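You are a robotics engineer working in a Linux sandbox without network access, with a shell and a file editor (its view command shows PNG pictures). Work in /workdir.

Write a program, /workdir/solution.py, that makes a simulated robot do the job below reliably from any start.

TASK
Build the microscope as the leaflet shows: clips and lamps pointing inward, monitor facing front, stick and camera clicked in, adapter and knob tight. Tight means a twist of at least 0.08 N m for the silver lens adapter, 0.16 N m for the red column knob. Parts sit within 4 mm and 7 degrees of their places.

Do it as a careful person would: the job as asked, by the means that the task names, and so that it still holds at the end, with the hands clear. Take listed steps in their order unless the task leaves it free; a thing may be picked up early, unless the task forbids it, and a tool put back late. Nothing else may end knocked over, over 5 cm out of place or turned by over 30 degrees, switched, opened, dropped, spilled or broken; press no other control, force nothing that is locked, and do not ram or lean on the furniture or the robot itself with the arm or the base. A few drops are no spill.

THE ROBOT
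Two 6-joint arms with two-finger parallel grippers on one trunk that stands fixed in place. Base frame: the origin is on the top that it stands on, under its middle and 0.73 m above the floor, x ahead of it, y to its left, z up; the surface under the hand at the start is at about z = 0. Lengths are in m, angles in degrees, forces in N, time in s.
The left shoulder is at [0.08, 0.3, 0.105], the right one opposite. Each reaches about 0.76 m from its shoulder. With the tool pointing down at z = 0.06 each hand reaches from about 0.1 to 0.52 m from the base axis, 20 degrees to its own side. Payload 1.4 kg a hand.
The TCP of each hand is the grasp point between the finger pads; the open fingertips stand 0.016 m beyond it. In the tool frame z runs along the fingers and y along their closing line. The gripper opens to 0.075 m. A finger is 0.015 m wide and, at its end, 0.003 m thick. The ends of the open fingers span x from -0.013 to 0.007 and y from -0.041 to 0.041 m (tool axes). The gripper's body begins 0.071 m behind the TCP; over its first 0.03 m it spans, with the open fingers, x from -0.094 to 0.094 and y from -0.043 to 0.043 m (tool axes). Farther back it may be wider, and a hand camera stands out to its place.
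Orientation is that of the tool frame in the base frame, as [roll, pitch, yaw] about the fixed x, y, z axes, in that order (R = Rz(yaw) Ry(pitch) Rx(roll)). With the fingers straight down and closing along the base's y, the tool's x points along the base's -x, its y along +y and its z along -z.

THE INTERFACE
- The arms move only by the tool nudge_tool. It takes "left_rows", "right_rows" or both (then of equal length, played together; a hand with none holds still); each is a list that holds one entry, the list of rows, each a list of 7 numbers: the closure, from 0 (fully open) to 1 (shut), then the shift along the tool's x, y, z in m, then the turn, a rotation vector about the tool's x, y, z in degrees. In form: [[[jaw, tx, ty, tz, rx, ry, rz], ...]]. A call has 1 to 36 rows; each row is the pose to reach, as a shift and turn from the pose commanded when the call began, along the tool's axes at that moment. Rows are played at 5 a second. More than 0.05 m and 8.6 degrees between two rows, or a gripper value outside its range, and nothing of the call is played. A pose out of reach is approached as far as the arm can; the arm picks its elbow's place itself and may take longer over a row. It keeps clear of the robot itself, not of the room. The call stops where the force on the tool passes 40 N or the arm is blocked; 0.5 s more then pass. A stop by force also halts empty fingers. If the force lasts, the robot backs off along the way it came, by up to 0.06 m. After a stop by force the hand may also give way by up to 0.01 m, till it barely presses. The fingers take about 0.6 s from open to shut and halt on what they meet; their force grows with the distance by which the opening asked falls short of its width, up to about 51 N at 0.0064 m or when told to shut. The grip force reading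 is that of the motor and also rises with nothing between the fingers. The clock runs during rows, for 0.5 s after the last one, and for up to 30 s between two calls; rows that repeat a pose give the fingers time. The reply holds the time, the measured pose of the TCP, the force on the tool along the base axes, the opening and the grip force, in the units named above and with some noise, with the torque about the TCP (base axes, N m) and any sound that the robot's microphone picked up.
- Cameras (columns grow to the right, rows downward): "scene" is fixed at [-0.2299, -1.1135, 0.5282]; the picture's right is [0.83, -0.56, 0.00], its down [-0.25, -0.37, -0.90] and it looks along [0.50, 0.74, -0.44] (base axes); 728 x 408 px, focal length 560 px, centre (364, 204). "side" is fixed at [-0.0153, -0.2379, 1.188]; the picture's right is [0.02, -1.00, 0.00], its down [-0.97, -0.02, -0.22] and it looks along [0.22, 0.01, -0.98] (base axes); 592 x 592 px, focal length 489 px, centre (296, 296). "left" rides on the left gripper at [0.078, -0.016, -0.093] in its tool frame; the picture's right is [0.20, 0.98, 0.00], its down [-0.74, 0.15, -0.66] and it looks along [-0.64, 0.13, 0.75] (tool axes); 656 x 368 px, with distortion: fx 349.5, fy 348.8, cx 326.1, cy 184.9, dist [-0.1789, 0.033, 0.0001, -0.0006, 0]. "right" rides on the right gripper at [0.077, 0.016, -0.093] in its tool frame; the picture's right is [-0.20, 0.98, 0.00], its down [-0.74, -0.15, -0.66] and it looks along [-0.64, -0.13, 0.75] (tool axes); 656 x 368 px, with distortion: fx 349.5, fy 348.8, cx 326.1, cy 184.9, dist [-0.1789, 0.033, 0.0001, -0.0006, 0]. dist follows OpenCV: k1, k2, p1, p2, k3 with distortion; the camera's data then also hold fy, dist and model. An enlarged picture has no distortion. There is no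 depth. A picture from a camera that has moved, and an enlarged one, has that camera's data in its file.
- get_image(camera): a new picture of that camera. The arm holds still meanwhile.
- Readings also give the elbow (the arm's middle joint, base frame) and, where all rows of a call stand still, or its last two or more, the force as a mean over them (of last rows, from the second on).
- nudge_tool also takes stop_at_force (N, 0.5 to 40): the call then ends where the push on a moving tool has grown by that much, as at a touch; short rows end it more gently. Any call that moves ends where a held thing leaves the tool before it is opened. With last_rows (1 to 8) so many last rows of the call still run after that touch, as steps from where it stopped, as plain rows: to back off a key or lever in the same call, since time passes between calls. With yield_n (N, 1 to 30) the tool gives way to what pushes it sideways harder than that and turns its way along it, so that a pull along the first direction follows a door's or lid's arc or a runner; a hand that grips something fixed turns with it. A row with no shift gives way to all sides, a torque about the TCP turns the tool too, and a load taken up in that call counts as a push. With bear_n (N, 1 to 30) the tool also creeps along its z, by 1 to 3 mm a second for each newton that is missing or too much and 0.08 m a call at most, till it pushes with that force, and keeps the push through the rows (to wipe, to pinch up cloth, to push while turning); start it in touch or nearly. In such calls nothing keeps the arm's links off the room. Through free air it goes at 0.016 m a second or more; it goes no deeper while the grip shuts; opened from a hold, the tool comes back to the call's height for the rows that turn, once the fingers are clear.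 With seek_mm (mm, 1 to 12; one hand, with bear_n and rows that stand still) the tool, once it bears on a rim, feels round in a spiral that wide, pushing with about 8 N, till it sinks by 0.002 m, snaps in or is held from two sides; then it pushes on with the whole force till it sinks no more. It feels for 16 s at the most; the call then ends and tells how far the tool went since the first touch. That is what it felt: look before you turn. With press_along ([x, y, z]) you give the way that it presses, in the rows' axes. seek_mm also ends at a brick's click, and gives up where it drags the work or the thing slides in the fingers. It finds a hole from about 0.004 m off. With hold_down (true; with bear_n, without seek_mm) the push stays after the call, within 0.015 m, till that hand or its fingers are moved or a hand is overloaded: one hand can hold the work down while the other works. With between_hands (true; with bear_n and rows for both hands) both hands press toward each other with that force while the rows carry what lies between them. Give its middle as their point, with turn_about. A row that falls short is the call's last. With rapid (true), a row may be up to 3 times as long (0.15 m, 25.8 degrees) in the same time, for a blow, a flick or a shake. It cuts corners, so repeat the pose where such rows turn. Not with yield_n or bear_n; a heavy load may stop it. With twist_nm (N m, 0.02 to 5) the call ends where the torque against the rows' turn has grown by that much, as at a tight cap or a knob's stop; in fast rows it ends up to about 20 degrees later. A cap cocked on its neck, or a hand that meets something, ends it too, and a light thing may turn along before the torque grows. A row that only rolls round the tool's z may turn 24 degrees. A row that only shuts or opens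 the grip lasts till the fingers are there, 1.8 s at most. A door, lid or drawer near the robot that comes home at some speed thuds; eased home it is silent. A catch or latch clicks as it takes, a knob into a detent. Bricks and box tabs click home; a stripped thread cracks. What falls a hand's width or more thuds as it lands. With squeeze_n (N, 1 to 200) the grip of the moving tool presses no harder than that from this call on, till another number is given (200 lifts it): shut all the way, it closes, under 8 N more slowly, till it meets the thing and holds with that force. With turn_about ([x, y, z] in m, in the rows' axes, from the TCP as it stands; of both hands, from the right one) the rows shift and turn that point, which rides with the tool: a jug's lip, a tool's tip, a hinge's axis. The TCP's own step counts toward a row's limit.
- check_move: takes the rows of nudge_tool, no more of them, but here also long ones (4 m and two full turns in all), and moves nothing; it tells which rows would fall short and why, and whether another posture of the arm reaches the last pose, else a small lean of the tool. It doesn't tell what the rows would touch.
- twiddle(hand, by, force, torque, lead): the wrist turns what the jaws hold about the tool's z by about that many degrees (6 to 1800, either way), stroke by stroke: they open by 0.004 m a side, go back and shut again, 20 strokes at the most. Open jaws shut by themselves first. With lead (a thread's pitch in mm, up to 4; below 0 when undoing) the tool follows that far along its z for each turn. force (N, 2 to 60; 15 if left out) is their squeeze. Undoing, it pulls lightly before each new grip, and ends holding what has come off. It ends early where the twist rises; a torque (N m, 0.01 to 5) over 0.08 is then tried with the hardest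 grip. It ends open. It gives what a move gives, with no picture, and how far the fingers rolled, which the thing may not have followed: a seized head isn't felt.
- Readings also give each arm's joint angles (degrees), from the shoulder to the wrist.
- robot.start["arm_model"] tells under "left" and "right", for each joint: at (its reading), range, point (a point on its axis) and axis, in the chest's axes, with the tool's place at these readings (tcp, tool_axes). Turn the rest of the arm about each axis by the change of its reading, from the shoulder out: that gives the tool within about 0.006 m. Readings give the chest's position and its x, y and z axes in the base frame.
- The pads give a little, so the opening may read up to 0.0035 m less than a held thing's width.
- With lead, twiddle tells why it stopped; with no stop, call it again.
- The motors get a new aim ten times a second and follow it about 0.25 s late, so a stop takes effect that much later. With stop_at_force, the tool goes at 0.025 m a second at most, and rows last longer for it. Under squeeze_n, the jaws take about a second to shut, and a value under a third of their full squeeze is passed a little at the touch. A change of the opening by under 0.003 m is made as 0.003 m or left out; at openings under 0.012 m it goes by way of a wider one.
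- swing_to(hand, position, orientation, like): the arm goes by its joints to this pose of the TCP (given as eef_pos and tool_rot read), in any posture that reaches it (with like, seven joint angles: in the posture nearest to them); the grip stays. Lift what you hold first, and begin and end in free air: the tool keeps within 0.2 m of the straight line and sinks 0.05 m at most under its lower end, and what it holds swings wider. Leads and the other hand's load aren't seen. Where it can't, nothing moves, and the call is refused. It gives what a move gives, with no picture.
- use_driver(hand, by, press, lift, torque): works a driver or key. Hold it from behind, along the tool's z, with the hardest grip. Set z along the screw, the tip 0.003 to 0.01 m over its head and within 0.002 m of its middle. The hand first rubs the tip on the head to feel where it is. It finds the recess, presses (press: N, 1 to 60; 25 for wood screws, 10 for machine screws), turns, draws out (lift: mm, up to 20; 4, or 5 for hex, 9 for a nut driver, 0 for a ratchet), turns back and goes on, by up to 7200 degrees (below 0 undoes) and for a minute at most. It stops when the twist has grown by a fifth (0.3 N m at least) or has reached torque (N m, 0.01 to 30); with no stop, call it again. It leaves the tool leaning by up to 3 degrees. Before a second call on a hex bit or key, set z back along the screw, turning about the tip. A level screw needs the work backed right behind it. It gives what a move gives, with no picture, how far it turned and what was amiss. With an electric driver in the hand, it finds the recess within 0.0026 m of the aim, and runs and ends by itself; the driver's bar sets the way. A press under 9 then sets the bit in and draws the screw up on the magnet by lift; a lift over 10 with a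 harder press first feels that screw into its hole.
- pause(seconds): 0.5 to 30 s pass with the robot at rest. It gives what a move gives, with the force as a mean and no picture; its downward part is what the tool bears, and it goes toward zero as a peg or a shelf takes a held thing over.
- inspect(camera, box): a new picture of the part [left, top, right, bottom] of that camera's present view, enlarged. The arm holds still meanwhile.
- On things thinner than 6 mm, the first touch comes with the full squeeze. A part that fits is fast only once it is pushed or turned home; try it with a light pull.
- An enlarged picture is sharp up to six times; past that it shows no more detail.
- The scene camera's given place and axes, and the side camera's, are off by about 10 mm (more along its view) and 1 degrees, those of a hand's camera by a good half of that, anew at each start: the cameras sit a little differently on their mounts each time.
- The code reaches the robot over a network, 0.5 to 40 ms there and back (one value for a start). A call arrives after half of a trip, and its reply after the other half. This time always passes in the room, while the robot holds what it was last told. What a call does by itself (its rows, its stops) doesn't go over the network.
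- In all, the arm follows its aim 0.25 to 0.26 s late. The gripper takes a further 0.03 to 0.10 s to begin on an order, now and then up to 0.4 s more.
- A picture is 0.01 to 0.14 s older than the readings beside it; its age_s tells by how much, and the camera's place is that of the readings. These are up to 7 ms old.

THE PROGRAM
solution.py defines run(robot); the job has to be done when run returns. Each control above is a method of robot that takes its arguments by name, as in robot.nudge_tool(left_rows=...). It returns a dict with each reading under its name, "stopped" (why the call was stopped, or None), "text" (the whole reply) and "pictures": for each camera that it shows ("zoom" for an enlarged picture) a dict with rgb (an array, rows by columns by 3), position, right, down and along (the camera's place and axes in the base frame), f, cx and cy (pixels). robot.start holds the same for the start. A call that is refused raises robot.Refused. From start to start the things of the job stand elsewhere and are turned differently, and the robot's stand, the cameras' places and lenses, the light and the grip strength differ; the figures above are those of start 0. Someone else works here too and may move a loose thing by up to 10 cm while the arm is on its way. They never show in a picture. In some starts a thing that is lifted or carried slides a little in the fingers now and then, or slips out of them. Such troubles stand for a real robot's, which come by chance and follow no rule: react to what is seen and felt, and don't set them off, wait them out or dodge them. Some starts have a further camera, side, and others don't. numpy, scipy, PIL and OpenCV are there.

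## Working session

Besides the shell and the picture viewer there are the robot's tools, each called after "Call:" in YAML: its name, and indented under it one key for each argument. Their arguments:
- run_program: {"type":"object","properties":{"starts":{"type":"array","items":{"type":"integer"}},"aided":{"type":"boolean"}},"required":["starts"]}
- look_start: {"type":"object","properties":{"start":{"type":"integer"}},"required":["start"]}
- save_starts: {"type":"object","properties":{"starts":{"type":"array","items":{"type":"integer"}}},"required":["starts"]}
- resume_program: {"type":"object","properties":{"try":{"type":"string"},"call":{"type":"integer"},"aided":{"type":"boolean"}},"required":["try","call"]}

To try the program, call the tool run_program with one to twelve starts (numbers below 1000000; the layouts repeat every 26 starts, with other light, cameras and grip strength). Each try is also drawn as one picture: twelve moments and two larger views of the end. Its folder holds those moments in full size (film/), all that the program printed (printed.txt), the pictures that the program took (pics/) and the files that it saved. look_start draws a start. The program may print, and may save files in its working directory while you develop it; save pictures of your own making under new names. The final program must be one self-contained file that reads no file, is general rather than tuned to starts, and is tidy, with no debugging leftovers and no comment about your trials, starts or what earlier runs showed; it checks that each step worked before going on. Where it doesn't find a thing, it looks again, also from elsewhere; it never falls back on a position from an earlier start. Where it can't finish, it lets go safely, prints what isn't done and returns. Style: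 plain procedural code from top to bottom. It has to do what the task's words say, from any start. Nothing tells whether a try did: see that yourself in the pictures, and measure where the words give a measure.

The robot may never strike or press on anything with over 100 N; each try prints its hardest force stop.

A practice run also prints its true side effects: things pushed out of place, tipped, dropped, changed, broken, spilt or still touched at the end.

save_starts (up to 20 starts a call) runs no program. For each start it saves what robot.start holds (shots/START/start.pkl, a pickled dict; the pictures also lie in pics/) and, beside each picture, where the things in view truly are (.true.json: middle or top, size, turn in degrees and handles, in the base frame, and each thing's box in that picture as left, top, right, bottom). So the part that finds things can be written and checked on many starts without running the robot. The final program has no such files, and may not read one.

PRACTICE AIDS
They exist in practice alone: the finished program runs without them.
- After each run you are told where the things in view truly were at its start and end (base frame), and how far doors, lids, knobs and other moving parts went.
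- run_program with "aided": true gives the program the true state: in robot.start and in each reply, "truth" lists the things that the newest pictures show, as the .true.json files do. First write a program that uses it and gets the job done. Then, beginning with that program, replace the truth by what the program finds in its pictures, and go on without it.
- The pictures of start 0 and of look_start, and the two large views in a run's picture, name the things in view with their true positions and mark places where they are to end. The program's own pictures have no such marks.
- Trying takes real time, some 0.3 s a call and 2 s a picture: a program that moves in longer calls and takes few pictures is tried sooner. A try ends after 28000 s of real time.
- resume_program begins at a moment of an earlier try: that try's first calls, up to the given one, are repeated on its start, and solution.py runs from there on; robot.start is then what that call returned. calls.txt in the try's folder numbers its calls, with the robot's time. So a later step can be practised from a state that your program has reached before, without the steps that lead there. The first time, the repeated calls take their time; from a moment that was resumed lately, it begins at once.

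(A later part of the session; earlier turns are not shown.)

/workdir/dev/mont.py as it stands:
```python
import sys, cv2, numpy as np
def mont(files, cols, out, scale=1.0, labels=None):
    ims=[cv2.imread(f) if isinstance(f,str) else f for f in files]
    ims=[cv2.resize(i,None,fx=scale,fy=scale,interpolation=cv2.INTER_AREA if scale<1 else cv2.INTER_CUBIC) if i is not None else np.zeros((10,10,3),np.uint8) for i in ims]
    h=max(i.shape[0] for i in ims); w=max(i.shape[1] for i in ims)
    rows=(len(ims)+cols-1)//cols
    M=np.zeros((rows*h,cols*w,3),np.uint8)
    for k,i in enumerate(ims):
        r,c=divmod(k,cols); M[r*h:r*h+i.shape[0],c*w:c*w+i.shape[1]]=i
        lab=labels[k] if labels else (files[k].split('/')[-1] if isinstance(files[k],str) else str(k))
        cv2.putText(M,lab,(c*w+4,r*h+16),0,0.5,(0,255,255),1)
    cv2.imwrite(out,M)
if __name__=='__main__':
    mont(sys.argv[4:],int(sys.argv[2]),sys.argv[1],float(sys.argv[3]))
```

```bash
cd /workdir; cat solution.py; ls runs | tail -20; wc -l dev/micro.py; cat dev/dbg.py | head -120
```

```text
import sys; sys.path.insert(0,'/workdir/dev')
from dbg import *
def run(robot): full(robot,'/workdir/runs/032_start9/trouble124.pkl')
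029_start5
030_start5
031_start1
032_start11
032_start27
032_start36
032_start44
032_start6
032_start7
032_start8
032_start9
033_start8
034_start12
034_start13
034_start14
034_start16
034_start17
034_start19
034_start37
034_start47
2160 dev/micro.py
"""dev helpers: logging hooks, drawing, state save/restore"""
import os; os.environ.setdefault('OPENBLAS_NUM_THREADS','1'); os.environ.setdefault('OMP_NUM_THREADS','1')
import sys,time,pickle,copy,traceback
sys.path.insert(0,'/workdir/dev')
import micro as m
from micro import *
from mont import mont
np.set_printoptions(precision=3,suppress=True,linewidth=170)
cv2.setNumThreads(1)
def vec(T): return (to_vector(T)*[1000,1000,1000,1/DEG,1/DEG,1/DEG]).round(2)
def draw(pic,items,scale=1.0,text=''):
    im=np.clip(pic.soft[...,::-1],0,255).astype(np.uint8); g=np.log(0.5)/np.log(max(0.1,min(0.5,im.mean()/255))); im=(255*(im/255.)**g).astype(np.uint8)
    im=cv2.resize(im,None,fx=scale,fy=scale,interpolation=cv2.INTER_CUBIC)
    for S,T,others,col in items:
        P,n=visible_edges(pic,S,T,others)
        for x,y in (project(pic,apply(T,P))+0.5)*scale-0.5: cv2.circle(im,(int(x*8),int(y*8)),7,col,-1,cv2.LINE_AA,3)
    cv2.putText(im,text,(4,im.shape[0]-8),0,0.55,(255,0,255),2)
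    return im
class Spy:
    def __init__(s,robot,n=0): s._r=robot; s.n=n; s.start=robot.start; s.Refused=robot.Refused; s.last=robot.start; s.truth=robot.start.get('truth'); s.spent=0; s.log=[]; s.zoom=None
    def __getattr__(s,k):
        f=getattr(s._r,k)
        def g(**kw):
            t=time.time(); r=f(**kw); s.spent+=time.time()-t; s.n+=1; s.last=r if k not in('inspect','get_image','check_move') else s.last
            if r.get('truth'): s.truth=r['truth']
            if 'zoom' in (r.get('pictures') or {}): s.zoom=r['pictures']['zoom']
            s.log.append((s.n,k,kw,{a:b for a,b in r.items() if a not in('pictures','arm_model')}))
            extra=[l for l in r.get('text','').split('\n') if l and not l.startswith(('time_s','left_','right_','chest','left joints allow','right joints allow')) and k!='inspect']
            if (r.get('stopped') or extra) and k!='get_image': print(f'   [{s.n}]',str(r.get('stopped') or '').replace('; the commanded pose is now the measured one',''),*extra)
            return r
        return g
def unpack(path):
    job,n=pickle.load(open(path,'rb')); vars(job).setdefault('snaps',0)
    job.done={LEAFLET[i]:v for i,v in (enumerate(job.done) if isinstance(job.done,list) else job.done.items())}
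    for a in job.arms.values():
        if a.load: vars(a.load).setdefault('first_grip',a.load.grip)
    return job,n
def save(job,name):
    r,d=job.robot,job.done; job.robot=None; job.done={LEAFLET.index(k):v for k,v in d.items()}; pickle.dump((job,r.n),open(name+'.pkl','wb')); job.robot,job.done=r,d; print(f'[{r.n}] saved {name}')
def load(robot,path):
    job,n=unpack(path); job.robot=Spy(robot,n); job.failures=0; take_readings(job,robot.start)
    return job
def slim(pic):
    p=Record(**{k:v for k,v in vars(pic).items() if k not in('soft','arm','fingers')}); p.hand=pic.arm.hand; p.opening=pic.arm.opening; p.contents=copy.deepcopy(pic.arm.job.contents); return p
PICS=[]; T0=time.time(); OUT=sys.stdout
def tolog(): sys.stdout=open('log.txt','w',buffering=1)
def say(*a): print(*a); print(*a,file=OUT)
def revive(run,state='surveyed'):
    job,n=unpack(f'/workdir/runs/{run}/{state}.pkl'); P={p.n:p for p in pickle.load(open(f'/workdir/runs/{run}/pics.pkl','rb'))}
    import glob
    files=sorted(glob.glob(f'/workdir/runs/{run}/pics/*_zoom.png'),key=lambda f:int(os.path.basename(f).split('_')[0]))
    calls=[n for n,k,kw,r in pickle.load(open(f'/workdir/runs/{run}/log.pkl','rb')) if k=='inspect']; files=dict(zip(calls[::-1],files[::-1]))
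    def get(n):
        p=Record(**vars(P[n])); p.arm=job.arms[p.hand]; p.fingers=finger_shape(round(p.opening,1))
        p.soft=cv2.GaussianBlur(cv2.imread(files[n])[...,::-1].astype(np.float32),(0,0),0.7)
        job.places=dict(p.places); job.contents=p.contents; p.arm.load=p.load; p.arm.mount=p.mount
        return p
    return job,P,get

def hook(pictures=True):
    os.makedirs('fits',exist_ok=True)
    fit0,photo0,measure0=m.fit,m.photograph,m.measure
    def photo(arm,points):
        pic=photo0(arm,points); pic.n=arm.job.robot.n; pic.truth=arm.job.robot.truth; pic.load=copy.copy(arm.load); pic.places=dict(arm.job.places); pic.mount=arm.mount; PICS.append(slim(pic)); return pic
    def meas(pic,name,guess,cover):
        T,score,info=measure0(pic,name,guess,cover); d=vec(inv(guess)@T)
        if not getattr(m,'QUIET',False):
            print(f'   [{pic.n}] {pic.arm.hand[0]} {name} {score:.2f} d={d.round(1)}',versus(pic.truth,name,T))
            if pictures:
                o=occluders(pic,name,T); cv2.imwrite(f'fits/{pic.n:04d}_{name.replace(" ","_")}.jpg',draw(pic,[(shape_of(name),inv(pic.pose)@T,o,(0,255,255))],1,f'{pic.n} {name} {score:.2f}'))
        return T,score,info
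    m.photograph,m.measure=photo,meas
def finish(job):
    pickle.dump(PICS,open('pics.pkl','wb')); pickle.dump(job.robot.log,open('log.pkl','wb'))
    say('real s',round(time.time()-T0),'in calls',round(job.robot.spent),'cpu',round(time.process_time()),'MB',__import__('resource').getrusage(0).ru_maxrss//1024)
TRUE={'plate':('blue stage plate',0,(0,0,-5)),'clip':('stage clip',0,(-11.4,0,-7)),'long sleeve':('long column sleeve',0,(0,0,-39)),'short sleeve':('short column sleeve',0,(0,0,-23)),
 'focus arm':('focus arm',90,(49.7,0,-14)),'bracket':('grey monitor bracket',0,(-64.5,0,-11)),'lamp':('spot lamp',0,(-10.5,0,-33)),'stick':('red memory stick',90,(0,0,-13)),
 'lens':('zoom lens',0,(0,0,-46)),'adapter':('silver lens adapter',0,(0,0,-12)),'camera':('blue camera',0,(0,0,-21)),'knob':('red column knob',0,(0,0,-9)),'monitor':('small monitor',90,(0,0,-40))}
def true_pose(truth,name,near):
    k=kind_of(name)
    if k not in TRUE or not truth: return None
    n,dy,off=TRUE[k]; c=[pose(t['centre'],(t['yaw']+dy)*DEG*UP)@at(*off) for t in truth if t['name']==n]
    return min(c,key=lambda T:np.linalg.norm(T[:3,3]-near[:3,3]),default=None)
def versus(truth,name,T):
    W=true_pose(truth,name,T)
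    if W is None: return ''
    k=kind_of(name); sym=PARTS[k].turn; d=vec(pose(T[:3,3]-W[:3,3])@pose(turn=to_vector(T@inv(W))[3:]))
    yaw=(np.degrees(np.arctan2(T[1,0],T[0,0])-np.arctan2(W[1,0],W[0,0]))+sym/2)%sym-sym/2 if sym else 0
    return f'err={d[:3].round(1)} tilt={np.degrees(T[:2,2]).round(1)} yaw={yaw:.1f}'
def all_truth(P):
    out={}
    for p in P:
        for t in p.truth or []: out[(t['name'],round(t['centre'][0],2),round(t['centre'][1],2))]=t
    return list(out.values())
def state(arm,tag=''):
    r=arm.job.robot.last; h=arm.hand
    print(f'   [{arm.job.robot.n}] {tag} {h[0]} tool',vec(tool(arm))[:3],'q',(arm.joints/DEG).round(0),'F',r[h+'_contact_force'],'M',r[h+'_wrist_torque'],'open',round(arm.opening,1),'t',r['time_s'])
def snap(job,tag,cam='scene',box=None):
    r=job.robot.inspect(camera=cam,box=box)['pictures']['zoom'] if box else job.robot.get_image(camera=cam)['pictures'][cam]
    cv2.imwrite(f'fits/{job.robot.n:04d}_{tag}.jpg',np.asarray(r['rgb'])[...,::-1])
def trace(*names):
    for n in names:
        def wrap(f,n=n):
            def g(*a,**k):
                t=time.time(); r=f(*a,**k); arm=next((x for x in a if hasattr(x,'hand')),None)
                if arm: state(arm,n)
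                return r
            return g
        setattr(m,n,wrap(getattr(m,n)))
def words(p):
    tilt=lambda g:np.degrees(np.arctan2(g[2,0],-g[2,2]))
    return f'{p.cost:.2f} {p.arm.hand[0]}{-tilt(p.grip):+.0f}'+(f'~{p.skew}' if any(p.skew) else '')+('' if not p.move else f'>{p.move.taker.hand[0]}{-tilt(p.move.grip):+.0f}' if p.move.taker else '_')
def rel(arm,goal): return vec(pose(-goal[:3,3])@tool(arm)@arm.load.pose@inv(pose(turn=to_vector(goal)[3:]))).round(1)
def trace_in():
    def after(name,f):
        f0=getattr(m,name)
        def g(*a,**k): r=f0(*a,**k); f(r,*a,**k); return r
        setattr(m,name,g)
    def before(name,f):
        f0=getattr(m,name)
```

```bash
cd /workdir; cat src/10_head.py src/30_kit.py | cut -c1-200
```

```text
"""Builds the microscope kit as its leaflet shows.

Edge models of the parts are fitted to the hand cameras' pictures. Views of the base calibrate both
arms. Each part then gets a grasp that suits both its place on the table and its seat, is lined up
over the seat by sight, and is put home by feel.

Poses are 4 x 4 matrices in the robot's base frame (metres); the kit's own measures are in mm.
"""
import re
from functools import lru_cache
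from itertools import islice, permutations, product
from types import SimpleNamespace

import cv2
import numpy as np
from scipy.optimize import least_squares
from scipy.spatial import ConvexHull
from scipy.spatial.distance import cdist
from scipy.spatial.transform import Rotation

MM = 0.001
DEG = np.pi / 180
UP = np.array([0.0, 0.0, 1.0])


class Record(SimpleNamespace):
    """A bundle of values that can serve as a key."""
    __hash__, __eq__ = object.__hash__, object.__eq__


class Trouble(Exception):
    """A step did not work."""


# ---------------------------------------------------------------------------------------------------
# Poses
# ---------------------------------------------------------------------------------------------------

def pose(shift=(0, 0, 0), turn=(0, 0, 0)):
    """Pose(s) from a shift and a rotation vector."""
    shift, turn = np.broadcast_arrays(np.asarray(shift, float), np.asarray(turn, float))
    T = np.zeros(shift.shape[:-1] + (4, 4))
    T[..., :3, :3] = Rotation.from_rotvec(turn.reshape(-1, 3).copy()).as_matrix().reshape(T[..., :3, :3].shape)
    T[..., :3, 3] = shift
    T[..., 3, 3] = 1
    return T


def at(x=0, y=0, z=0, yaw=0):
    """Upright pose from mm and degrees."""
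    return pose(MM * np.array([x, y, z]), yaw * DEG * UP)


YAWS = np.array([at(yaw=yaw) for yaw in range(0, 360, 15)])


def yaw_of(T):
    return np.arctan2(T[..., 1, 0], T[..., 0, 0]) / DEG


def from_vector(x):
    return pose(x[..., :3], x[..., 3:])


def to_vector(T):
    turn = Rotation.from_matrix(T[..., :3, :3].reshape(-1, 3, 3)).as_rotvec()
    return np.concatenate([T[..., :3, 3], turn.reshape(T[..., :3, 3].shape)], -1)


def inv(T):
    return np.linalg.inv(T)


def apply(T, points):
    return np.asarray(points) @ np.swapaxes(T[..., :3, :3], -1, -2) + T[..., None, :3, 3]


def raised(T, height):
    return pose(np.multiply.outer(height, UP)) @ T


def level_frame(T):
    """The base's axes at a pose's origin, given in that pose's frame."""
    return inv(T) @ pose(T[:3, 3])


def spread(shift, turn, frame=np.eye(4)):
    """Covariance of a pose from deviations (mm, degrees) along and about the axes of a frame given in it."""
    R, p = frame[:3, :3], frame[:3, 3]
    A = np.block([[R, np.cross(p, R.T).T], [np.zeros((3, 3)), R]])
    return A @ np.diag(np.r_[np.ones(3) * shift * MM, np.ones(3) * turn * DEG] ** 2) @ A.T


# ---------------------------------------------------------------------------------------------------
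# The kit. The base's frame lies under its middle, with x toward the column and y to the left.
# ---------------------------------------------------------------------------------------------------

DECK = 20.0                                                       # top of the base
COLUMN_X, COLUMN_TOP, STUD_TOP = 68.6, 188.0, 201.0
STAGE_X, PIN_Y, PIN_TOP, SOCKET_Y = -25.0, 45.0, 40.0, 80.0
SLOT_X, SLOT_Y = 52.0, 62.0
ACROSS = pose(turn=(-90 * DEG, 0, 0))                             # lays a drum along y
LAMP_HEAD = pose((22 * MM, 0, 68 * MM), (0, 2.24, 0))


def collar(half, height, colour):
    return cut(block(-half, half, -half, half, 0, height, colour), block(-11.4, 11.4, -11.4, 11.4, 0, height, edges="t"))


SHAPES = {
    "base": shape(
        cut(block(-94.8, 94.8, -100, 100, 4, DECK, "pale"),
            *[block(-6.2, 6.2, -6.2, 6.2, 8, DECK, edges="t", frame=at(STAGE_X, y)) for y in (SOCKET_Y, -SOCKET_Y)],
            block(-6.4, 6.4, -2.5, 2.5, 10, DECK, edges="t", frame=at(SLOT_X, SLOT_Y))),
        block(-10.9, 10.9, -10.9, 10.9, DECK, COLUMN_TOP, edges="ts", frame=at(COLUMN_X)),
        drum(3.8, COLUMN_TOP, STUD_TOP, edges="ts", frame=at(COLUMN_X)),
        *[drum(2.4, DECK, PIN_TOP, edges="ts", frame=at(STAGE_X, y)) for y in (PIN_Y, -PIN_Y)]),
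    "plate": shape(cut(block(-55, 55, -27.9, 27.9, 0, 10, "blue"),
                       *[drum(2.9, 0, 10, edges="t", frame=at(x)) for x in (PIN_Y, -PIN_Y)])),
    "clip": shape(cut(drum(7.5, 0, 14, "dark"), drum(2.85, 0, 14, edges="t")), block(6, 30, -4, 4, 0, 1.2, "any", "t"),
                  step=1 * MM),
    "holder": shape(block(-21, 21, -85.4, 85.4, 0, 18, "wood")),
    "stick": shape(rounded(9, 4.5, 36, 2, "red"), block(-5.7, 5.7, -2.2, 2.2, -10, 0, edges="bs"), step=1 * MM),
    "lamp": shape(rounded(11, 11, 24, 1.9, "dark"), block(-5.8, 5.8, -5.8, 5.8, -12, 0, edges="bs"),
                  drum(3.1, 24, 64, edges="s"), block(-3, 18, -3, 3, 66, 78, edges=""),
                  drum(8.5, -1.5, 7, "dark", "ts", LAMP_HEAD), drum(4, -7, -1.5, edges="", frame=LAMP_HEAD, top=8.5)),
    "long sleeve": shape(collar(15, 78, "dark")),
    "short sleeve": shape(collar(15, 46, "dark")),
    "focus arm": shape(
        collar(18.8, 28, "pale"), block(-73, -18.8, -12.9, 12.9, 0.5, 27.5, "pale", ""),
        cut(drum(25, 0, 28, "pale", frame=at(-93)), drum(18.3, 0, 28, edges="t", frame=at(-93))),
        *[drum(11.8, 12.9 * side, 24 * side, "dark", "ts", at(-42.7, 0, 14) @ ACROSS) for side in (1, -1)],
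        lines=[[(-71, y, z), (-18.8, y, z)] for y in (12.9, -12.9) for z in (0.5, 27.5)]),
    "lens": shape(drum(18, 0, 56.5, "dark", "bs"), drum(18, 9.5, 12.5, edges="tb"), drum(23, 56.5, 62.5),
                  drum(20, 62.5, 84, "dark", "bs"), drum(20, 84, 85.6, edges="t", top=19),
                  drum(12.1, 86, 91.7, "grey", top=12)),
    "adapter": shape(drum(17.8, 0, 15.25, "grey"), drum(11.5, 15.25, 22.5, "pale", "s"),
                     drum(11.5, 22.5, 24, edges="t", top=10)),
    "camera": shape(drum(21, 0, 36, "dark"), drum(21, 36, 39, edges="s"), drum(21, 39, 41, edges="t", top=19)),
    "bracket": shape(
        collar(18, 16, "grey"), block(18, 39.3, -10.4, 10.4, 0, 12.25, "grey", ""),
        cut(block(39.3, 147, -11.9, 11.9, 0, 21.7, "grey"), block(42.4, 144, -7.45, 7.45, 5, 21.7, edges="t")),
        lines=[[(18, y, z), (39.3, y, z)] for y in (10.4, -10.4) for z in (0, 12.25)]),
    "knob": shape(drum(13, 0, 4.4, edges="b"), drum(15.7, 4.4, 14.3, "red"), drum(15.7, 14.3, 18, "red", "t", top=13.9),
                  step=1 * MM),
    "stand": shape(block(-21.8, 21.8, -56, 56, 0, 18, "wood")),
    "monitor": shape(rounded(7, 50, 80, 2, "any"), lines=[[(-7.2, -46, z), (-7.2, 46, z)] for z in (21.2, 77.2)]
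                     + [[(-7.2, y, 21.2), (-7.2, y, 77.2)] for y in (46, -46)]),
    # The leaflet, the wall and the neighbouring kits, in the base's frame.
    "surroundings": shape(block(0, 150, -60, 420, 0, 310, edges="", frame=pose((0.175, 0, 0), (0, 33 * DEG, 0))),
                          block(400, 600, -900, 900, 0, 900, edges=""), block(-120, 400, 420, 1100, 0, 110, edges=""),
                          block(175, 400, 420, 1100, 0, 260, edges=""), block(-250, 400, -1100, -600, 0, 100, edges=""),
                          block(175, 400, -1100, -600, 0, 260, edges="")),
    # Room to keep out of while the loose parts, or even the base, have not been found.
    "loose parts": shape(block(-250, 400, -650, 550, 0, 100, edges="")),
    "anything": shape(block(120, 900, -900, 900, 0, 220, edges=""), block(540, 900, -900, 900, 0, 300, edges=""),
                      block(640, 900, -900, 900, 0, 900, edges="")),
    "table": shape(block(-900, 900, -1200, 1200, -100, 0, edges="")),
    # The robot's own mast, and an arm's foot below its shoulder.
    "mast": shape(drum(55, 0, 70, edges=""), block(-200, 30, -35, 35, 0, 900, edges="")),
    "foot": shape(drum(52, -105, 35, edges=""), block(-38, 38, -102, 102, -105, -97, edges="")),
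}


# What stands in the wooden holders, and where.
CONTENTS = {"holder": {"stick": at(0, -60, 18), "first lamp": at(0, 0, 18), "second lamp": at(0, 60, 18)},
            "stand": {"monitor": at(z=5)}}
# The parts that stand on a peg, and the steps by which they can be turned in the holder.
PEGS = {"stick": 180, "lamp": 90}
# The things that lie loose on the table, the plainest first.
LOOSE = ["holder", "stand", "plate", "knob", "focus arm", "bracket", "camera", "lens", "long sleeve", "short sleeve",
         "adapter", "first clip", "second clip"]


def part(turn, *pinches, reversible=False, edgewise=()):
    """The turn after which a part looks the same (0 if round), its pinches (cost, width, points, closing directions),
    whether it may go either way up, and the pinches that close along its height."""
    return Record(turn=turn, pinches=pinches, reversible=reversible, edgewise=edgewise)


PARTS = {
    "holder": part(180),
    "stand": part(180),
    "plate": part(180, (0, 55.8, [(0, 0, 5)], [90]), reversible=True,
                  edgewise=[(0.1, 10, [(0, 20, 5), (30, 20, 5), (-30, 20, 5), (48, 15, 5), (-48, 15, 5)], [90, 270])]),
    "clip": part(360, (0, 15, [(0, 0, 13)], [90, 270]), (0.05, 15, [(0, 0, 13)], [30, 60, 120, 150, 210, 240, 300, 330])),
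    "stick": part(180, (0, 8.8, [(0, 0, 20)], [90]), (0.1, 17.8, [(0, 0, 20)], [0])),
    "lamp": part(360, (0, 21.6, [(0, 0, 14)], [90, 270]), (0.05, 21.6, [(0, 0, 14)], [0, 180]),
                 (0.8, 6.2, [(0, 0, 45)], [90, 270])),
    "long sleeve": part(90, (0, 30, [(0, 0, 56)], [90]), (0.05, 30, [(0, 0, 68), (7, 0, 68), (0, 0, 73)], [90]),
                        reversible=True),
    "short sleeve": part(90, (0, 30, [(0, 0, 24)], [90]), (0.05, 30, [(0, 0, 37), (7, 0, 37), (-7, 0, 37)], [90]),
                         reversible=True),
    "focus arm": part(360, (0, 37.6, [(-4, 0, 15)], [90, 270]), (0.1, 37.6, [(-10, 0, 19)], [90, 270]),
                      (0.3, 48, [(-42.7, 0, 14)], [90, 270])),
    "lens": part(0, (0, 40, [(0, 0, 78)], [0])),
    "adapter": part(0, (0, 35.6, [(0, 0, 13)], [0])),
    "camera": part(0, (0, 42, [(0, 0, 18), (0, 0, 30)], [0])),
    "bracket": part(360, (0, 36, [(4, 0, 8)], [90, 270]), (0.05, 36, [(-8, 0, 8)], [90, 270]),
                    (0.25, 23.8, [(50, 0, 12)], [90, 270]), (0.4, 23.8, [(75, 0, 12), (100, 0, 12)], [90, 270])),
    "knob": part(0, (0, 31.4, [(0, 0, 12.5)], [0])),
    "monitor": part(360, (0, 14, [(0, 0, 66)], [0, 180]),
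                    (0.1, 14, [(0, y, z) for y in (42, -42) for z in (30, 50, 72)], [0, 180]),
                    (0.3, 14, [(0, 47, 55), (0, 47, 70)], [0])),
}


def kind_of(name):
    return re.sub("^(first|second|left|right) ", "", name)


def shape_of(name):
    return SHAPES[kind_of(name)]


def symmetries(name):
    return YAWS[::PARTS[kind_of(name)].turn // 15 or 1]


def step(kind, parent, seat, depth, free=3.5, push=6, sag=0, leans=(0,), clicks=False, thread=None):
    """A part, the thing that takes it, its seat on that thing, how far it comes down into the seat, the least that it
    drops in freely (mm), the push that it needs, how it tips when let go and how it may lean going in (degrees).
    A thread is given by its turn in degrees and the twist to reach, with a margin."""
    seats = np.vstack([seat @ symmetries(kind) @ pose(turn=(0, lean * DEG, 0)) for lean in leans])
    return Record(kind=kind, parent=parent, seat=seat, seats=seats, depth=depth * MM, free=free * MM, push=push,
                  clicks=clicks, thread=thread, stroke=45 if thread else 0, sag=pose(turn=(0, sag * DEG, 0)))


LEAFLET = [
    step("plate", "base", at(STAGE_X, 0, DECK, 90), 20),
    step("clip", "base", at(STAGE_X, PIN_Y, 30, -90), 10),
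    step("clip", "base", at(STAGE_X, -PIN_Y, 30, 90), 10),
    step("stick", "base", at(SLOT_X, SLOT_Y, DECK), 10, free=1.8, push=15, clicks=True),
    step("lamp", "base", at(STAGE_X, SOCKET_Y, DECK, -90), 12),
    step("lamp", "base", at(STAGE_X, -SOCKET_Y, DECK, 90), 12),
    step("long sleeve", "base", at(COLUMN_X, 0, DECK), 168),
    step("focus arm", "base", at(COLUMN_X, 0, 98.4), 90, sag=-1.8),
    step("lens", "focus arm", at(-93, 0, -29), 56.5),
    step("adapter", "lens", at(0, 0, 86), 6, push=17, thread=(1050, 0.12)),
    step("camera", "adapter", at(0, 0, 15.25), 7.5, free=2.8, push=22, clicks=True),
    step("short sleeve", "base", at(COLUMN_X, 0, 126.6), 61.5),
    step("bracket", "base", at(COLUMN_X, 0, 172.8, -90), 15.2, sag=2.5),
    step("knob", "base", at(COLUMN_X, 0, 189), 12, push=4, thread=(2100, 0.27)),
    step("monitor", "bracket", at(93.2, 0, 5, 90), 17, leans=(0, 3, -3, 5, -5)),
]
# The steps after which the clips are checked, with the degrees by which they may be off.
CLIP_CHECKS = {LEAFLET[2]: 3, LEAFLET[-1]: 5.5}
```

Call:
resume_program:
  try: "032_start9"
  call: 124

```text
start 9: the program ran to its end; ended at 1753 s after 879 calls; force stops 1, the hardest at 40 N; side effects: none; picture: runs/035_start9/film.png
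truly, at the start (base frame, m): blue stage plate middle [0.139, -0.108, 0.005], turned -128.0 degrees; stage clip middle [0.317, 0.02, 0.007], turned -57.0 degrees; spot lamp middle [0.324, -0.054, 0.051], turned -8.0 degrees; stage clip middle [0.184, 0.002, 0.007], turned -75.0 degrees; spot lamp middle [0.315, -0.114, 0.051], turned -8.0 degrees; long column sleeve middle [0.433, -0.131, 0.039], turned -70.0 degrees; short column sleeve middle [0.422, -0.054, 0.023], turned -102.0 degrees; focus arm middle [0.214, -0.497, 0.014], turned -108.0 degrees; zoom lens middle [0.19, -0.585, 0.046], turned -98.0 degrees; grey monitor bracket middle [0.427, -0.446, 0.011], turned -74.0 degrees; small monitor middle [0.471, -0.625, 0.045], turned -61.0 degrees; red memory stick middle [0.296, -0.17, 0.031], turned -98.0 degrees; silver lens adapter middle [0.116, -0.665, 0.012], turned -124.0 degrees; blue camera middle [0.254, -0.582, 0.021], turned -94.0 degrees; red column knob middle [0.291, -0.658, 0.009], turned -114.0 degrees; white dock middle [0.36, 0.295, 0.026], turned -90.0 degrees
truly, at the end (base frame, m): blue stage plate middle [0.241, -0.32, 0.025], turned 90.0 degrees; stage clip middle [0.241, -0.286, 0.037], turned -93.0 degrees; spot lamp middle [0.241, -0.389, 0.053], turned 90.0 degrees; stage clip middle [0.241, -0.354, 0.037], turned 88.0 degrees; spot lamp middle [0.241, -0.251, 0.053], turned -90.0 degrees; long column sleeve middle [0.334, -0.32, 0.059], turned -90.0 degrees; short column sleeve middle [0.334, -0.32, 0.149], turned 180.0 degrees; focus arm middle [0.285, -0.32, 0.111], turned -90.0 degrees; zoom lens middle [0.241, -0.321, 0.112], turned -14.0 degrees; grey monitor bracket middle [0.332, -0.385, 0.182], turned -92.0 degrees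; small monitor middle [0.331, -0.413, 0.217], turned -92.0 degrees; red memory stick middle [0.318, -0.258, 0.033], turned -91.0 degrees; silver lens adapter middle [0.239, -0.321, 0.164], turned -47.0 degrees; blue camera middle [0.239, -0.321, 0.189], turned -21.0 degrees; red column knob middle [0.334, -0.32, 0.198], turned -166.0 degrees; white dock middle [0.36, 0.445, 0.026], turned -90.0 degrees
[125] >> Fitting the plate: the plate slipped out.
[134] found again plate [ 260. -321.   31.   21.   21.   88.] 
[148] >> Fitting the plate: the hand does not get to its place.
[168] found again plate [ 275. -308.   30.  -20.   16.  -73.] 
[485] >> Fitting the adapter: the adapter is not where it was.
[492] found again adapter [  61. -601.    0.   -0.    0.    0.] 
[1002] >> built
real s 2512 in calls 2155 cpu 158 MB 394
```

```bash
cd /workdir; head -80 runs/035_start9/log.txt | cut -c1-220
```

```text
===== plate 289.7 202
[124] saved before0
   [124] PLAN plate 0.00 r+0
[124] saved held0
   [124] seat [-25.   0.  20.  -0.  -0. -90.]
[125] >> Fitting the plate: the plate slipped out.
  File "/workdir/dev/dbg.py", line 121, in g
    def g(*a,**k): f(*a,**k); return f0(*a,**k)
                                     ~~^^^^^^^^
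  File "/workdir/dev/micro.py", line 1948, in insert
    goal = line_up(arm, step, seat, attempt > 1)
  File "/workdir/dev/micro.py", line 1802, in line_up
    see_load(arm)
    ~~~~~~~~^^^^^
  File "/workdir/dev/dbg.py", line 117, in g
    def g(*a,**k): r=f0(*a,**k); f(r,*a,**k); return r
                     ~~^^^^^^^^
  File "/workdir/dev/micro.py", line 1664, in see_load
    raise Trouble(f"the {load.name} slipped out")

   [125] - l tool [152.69 612.32 323.81] q [ 70. -22.   8. -48.  -0.  -0.] F [0.1, -0.1, -0.2] M [0.03, -0.03, -0.03] open 0.0 t 291.7
   [125] plate r tool [ 261.67 -315.26   80.11] q [-17. -15.  40. -29.  -3.  73.] F [-1.3, -3.3, 26.9] M [-0.11, -0.53, -0.08] open 10.4 t 291.7
[125] saved trouble125
   [126] stopped in row 1 (right hand): the force on the tool passed its limit at 40 N (the readings are from after the stop) stops so far: 1, the hardest at 40 N stopped in row 1 (right hand): the force on the tool pass
   [127]  stops so far: 1, the hardest at 40 N
   [128]  stops so far: 1, the hardest at 40 N
   [129]  stops so far: 1, the hardest at 40 N
   [131]  stops so far: 1, the hardest at 40 N
   [133]  stops so far: 1, the hardest at 40 N
[134] found again plate [ 260. -321.   31.   21.   21.   88.] 
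   [134] PLAN plate 1.86 l+25>r+0
   [135]  stops so far: 1, the hardest at 40 N
   [136]  stops so far: 1, the hardest at 40 N
   [137]  stops so far: 1, the hardest at 40 N
   [138]  stops so far: 1, the hardest at 40 N
   [139] l plate 0.79 d=[ 1.1 -0.5  0.8 -1.9 -0.7  1.2] 
   [140]  stops so far: 1, the hardest at 40 N
   [141]  left hand out of reach, approached as far as the arm can: row 2 (row 2: the arm would meet the robot's body; short by 0.003 m and 1.0 degrees) stops so far: 1, the hardest at 40 N
   [142]  left hand out of reach, approached as far as the arm can: row 2 (row 2: the arm would meet the robot's body; short by 0.006 m and 1.0 degrees) stops so far: 1, the hardest at 40 N
   [143]  left hand out of reach, approached as far as the arm can: row 2 (row 2: the arm would meet the robot's body; short by 0.008 m and 2.0 degrees) stops so far: 1, the hardest at 40 N
   [144]  left hand out of reach, approached as far as the arm can: row 2 (row 2: the arm would meet the robot's body; short by 0.007 m and 2.0 degrees) stops so far: 1, the hardest at 40 N
   [145]  left hand out of reach, approached as far as the arm can: row 2 (row 2: the arm would meet the robot's body; short by 0.008 m and 2.0 degrees) stops so far: 1, the hardest at 40 N
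   [146]  left hand out of reach, approached as far as the arm can: row 2 (row 2: the arm would meet the robot's body; short by 0.006 m and 2.0 degrees) stops so far: 1, the hardest at 40 N
   [147]  left hand out of reach, approached as far as the arm can: row 2 (row 2: the arm would meet the robot's body; short by 0.007 m and 2.0 degrees) stops so far: 1, the hardest at 40 N
   [148]  left hand out of reach, approached as far as the arm can: row 2 (row 2: the arm would meet the robot's body; short by 0.006 m and 2.0 degrees) stops so far: 1, the hardest at 40 N
[148] >> Fitting the plate: the hand does not get to its place.
  File "/workdir/dev/dbg.py", line 121, in g
    def g(*a,**k): f(*a,**k); return f0(*a,**k)
                                     ~~^^^^^^^^
  File "/workdir/dev/micro.py", line 2036, in carry_out
    take(plan)
    ~~~~^^^^^^
  File "/workdir/dev/micro.py", line 1719, in take
    come_in(arm, name, plan.place, plan.grip, plan.width + WIDER + abs(plan.skew[0]), plan.skew)
    ~~~~~~~^^^^^^^^^^^^^^^^^^^^^^^^^^^^^^^^^^^^^^^^^^^^^^^^^^^^^^^^^^^^^^^^^^^^^^^^^^^^^^^^^^^^^
  File "/workdir/dev/micro.py", line 1647, in come_in
    glide(arm, aim(back), within=5 if back else 1.2)
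    ~~~~~^^^^^^^^^^^^^^^^^^^^^^^^^^^^^^^^^^^^^^^^^^^
  File "/workdir/dev/micro.py", line 636, in glide
    raise Trouble("the hand does not get to its place")

   [148] - l tool [ 227.31 -254.6    68.86] q [ -83.   41.   14. -131.  -27.   62.] F [2.4, 2.7, 6.0] M [-0.05, -0.01, -0.06] open 25.5 t 366.2
   [148] - r tool [ 161.84 -618.94  324.9 ] q [-70. -22.   7. -48.   0.  -0.] F [0.6, 0.6, -1.0] M [0.05, 0.01, -0.03] open 0.0 t 366.2
[148] saved trouble148
   [149]  stops so far: 1, the hardest at 40 N
   [150]  left hand out of reach, approached as far as the arm can: row 1 (row 1: the arm would meet the robot's body; short by 0.026 m and 4.0 degrees) stops so far: 1, the hardest at 40 N
   [151]  stops so far: 1, the hardest at 40 N
   [152]  stops so far: 1, the hardest at 40 N
   [153]  stops so far: 1, the hardest at 40 N
   [154]  stops so far: 1, the hardest at 40 N
   [155]  stops so far: 1, the hardest at 40 N
   [157]  the right forearm leant on something, up to 8 N stops so far: 1, the hardest at 40 N
   [159]  stops so far: 1, the hardest at 40 N
   [161]  stops so far: 1, the hardest at 40 N
   [162]  stops so far: 1, the hardest at 40 N
   [163]  stops so far: 1, the hardest at 40 N
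   [165]  stops so far: 1, the hardest at 40 N
   [167]  stops so far: 1, the hardest at 40 N
[168] found again plate [ 275. -308.   30.  -20.   16.  -73.] 
   [168] PLAN plate 1.66 l+48~(0, 7)_
```

View /workdir/runs/035_start9/film.png

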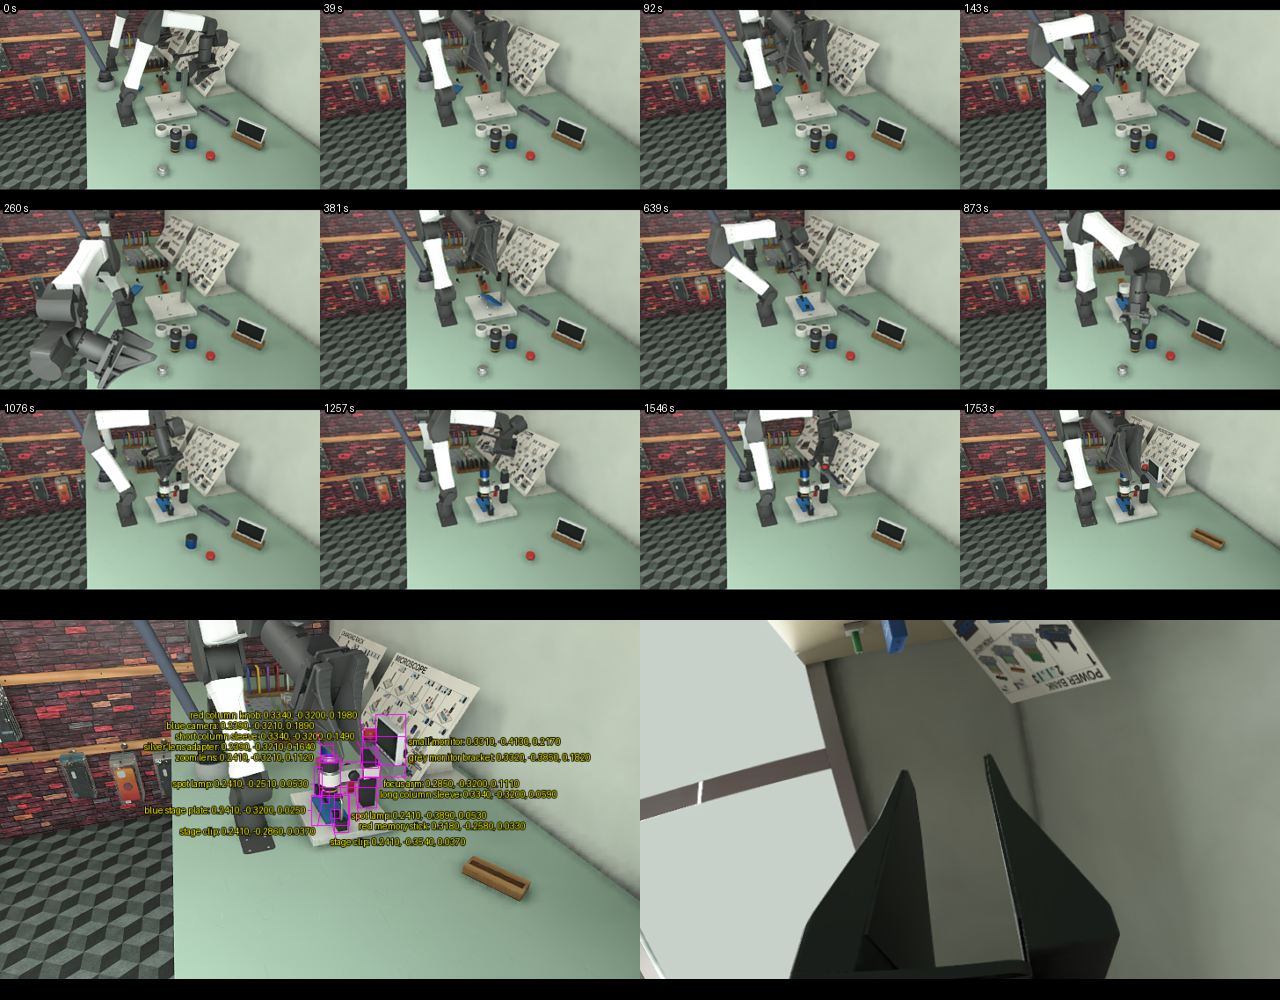

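```bash
cd /workdir; cat src/95_build.py | cut -c1-200
```

```text
# ---------------------------------------------------------------------------------------------------
# The build
# ---------------------------------------------------------------------------------------------------

def stand_at(arm, rest):
    """Puts the held part down on the table or, if it has a peg, back into its holder."""
    job, name = arm.job, arm.load.name
    make_room(arm)
    if kind_of(name) not in PEGS:
        return put_down(arm, rest)
    seat = inv(job.places["holder"]) @ rest
    insert(arm, step(kind_of(name), "holder", seat, -shape_of(name).corners[:, 2].min() / MM), seat)
    job.contents["holder"][name] = seat


def lay_down(arm):
    """Puts the held part down at the spot that the arm reaches best."""
    places, load = obstacles(arm), arm.load
    rests = np.array([rest for rests, free in resting_places(arm.job, load.name, places) for rest in rests[free]])
    costs = strain_on_table(arm, rests, Record(poses=load.grip[None], widths=np.array([load.width])), places)[:, 0]
    if np.isinf(costs.min()):
        raise Trouble(f"there is no place to put the {load.name} down")
    stand_at(arm, rests[costs.argmin()])


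def carry_out(plan):
    if np.isinf(plan.cost):
        raise Trouble(f"no grasp leads the {plan.name} to its seat")
    if not plan.arm.load:
        take(plan)
    if plan.move and plan.move.taker:
        hand_over(plan.arm, plan.move)
    elif plan.move:
        stand_at(plan.arm, plan.move.place)


def loads(job):
    return [arm.load.name for arm in job.arms.values() if arm.load]


def fetch(job, step):
    """Gets a part for a step into a hand that can put it in. Gives that arm."""
    for _ in range(5):
        plan = min((plan_moves(job, name, step) for name in loads(job) or waiting(job, step)), key=lambda plan: plan.cost)
        grip = plan.grip
        carry_out(plan)
        if not plan.move and np.array_equal(plan.arm.load.grip, grip):
            return plan.arm
    raise Trouble(f"no grasp leads the {step.kind} to its seat")


def install(job, step):
    """Does one step of the leaflet, after moving aside the parts that it would shut in."""
    for name, steps in [] if loads(job) else list(shut_in(job)):
        plan = plan_moves(job, name, steps[-1], places_after(job, steps[:-1]))
        if np.isfinite(plan.cost):
            carry_out(plan)
    arm = fetch(job, step)
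    load, goals = arm.load, job.places[step.parent] @ step.seats
    costs = strain_at_goal(arm, goals, load.grip[None], np.array([load.width]), step, obstacles(arm))
    insert(arm, step, step.seats[costs[:, 0].argmin()])
    job.done[step] = load.name


def free_hands(job):
    """After a trouble, notes what the hands have lost and draws the empty ones back."""
    for arm in job.arms.values():
        if arm.load and not holds(arm, arm.load.width):
            job.places[arm.load.name] = held_pose(arm)
            job.missing.append(arm.load.name)
            arm.load, width = None, arm.load.width
            set_jaw(arm, width + LOOSER)
        if not arm.load and room_at(arm, arm.joints) < 0.01:
            set_jaw(arm, max(arm.jaw, arm.opening + LOOSER))
            play(arm, straight_line(arm, backed(tool(arm), 0.04)))


def persist(job, step):
    """Tries a step until it is done, each time finding first whatever has gone missing."""
    for attempt in range(8):
        try:
            job.failures = attempt
            if attempt:
                free_hands(job)
            for arm in job.arms.values():
                if arm.load and (kind_of(arm.load.name) != step.kind or attempt % 3 == 2):
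                    lay_down(arm)
            while job.missing:
                find_again(job, job.missing[0])
                del job.missing[0]
            return install(job, step)
        except (Trouble, job.robot.Refused) as trouble:
            print(f"Fitting the {step.kind}: {trouble}.")
    raise Trouble(f"the {step.kind} could not be fitted")


def straighten_clips(job, tolerance):
    """Sees to it that the clips, which turn freely on their pins, point inward within some degrees."""
    for step, name in job.done.items():
        for _ in range(8 if step.kind == "clip" else 0):
            try:
                goal = job.places["base"] @ step.seat
                turn = clip_turn(job, name, goal)
                job.places[name] = goal @ at(yaw=turn)
                if abs(turn) < tolerance:
                    break
                turn_clip(job, name, goal @ at(yaw=turn - np.clip(turn, -60, 60)))
            except (Trouble, job.robot.Refused) as trouble:
                print(f"Straightening the {name}: {trouble}.")
                free_hands(job)


def build(job):
    """Works through the leaflet. A part that was heard to pop out of its catch is fitted again."""
    for _ in range(len(LEAFLET) + 3):
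        step = steps_left(job)[0]
        persist(job, step)
        clicked = [done for done in job.done if done.clicks]
        if job.snaps < len(clicked):
            job.missing.append(job.done.pop(clicked[-1]))
        if step in CLIP_CHECKS:
            straighten_clips(job, CLIP_CHECKS[step])
        if not steps_left(job):
            return
    raise Trouble("a part does not stay in its catch")


def withdraw(job):
    """Puts down what the hands hold and takes them out of the way."""
    for arm in job.arms.values():
        try:
            free_hands(job)
            if arm.load:
                lay_down(arm)
            park(arm)
        except (Trouble, job.robot.Refused) as trouble:
            print(f"The {arm.hand} arm stays where it is: {trouble}.")


def run(robot):
    job = begin(robot)
    try:
        for arm in job.arms.values():
            rise(arm)
        for arm in job.arms.values():
            make_room(arm)
            find_mount(arm)
        find_base(job)
        survey(job)
        build(job)
        print("The microscope is built.")
    except (Trouble, robot.Refused) as trouble:
        print(f"Stopped: {trouble}. Not fitted: {', '.join(step.kind for step in steps_left(job))}.")
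    withdraw(job)
```

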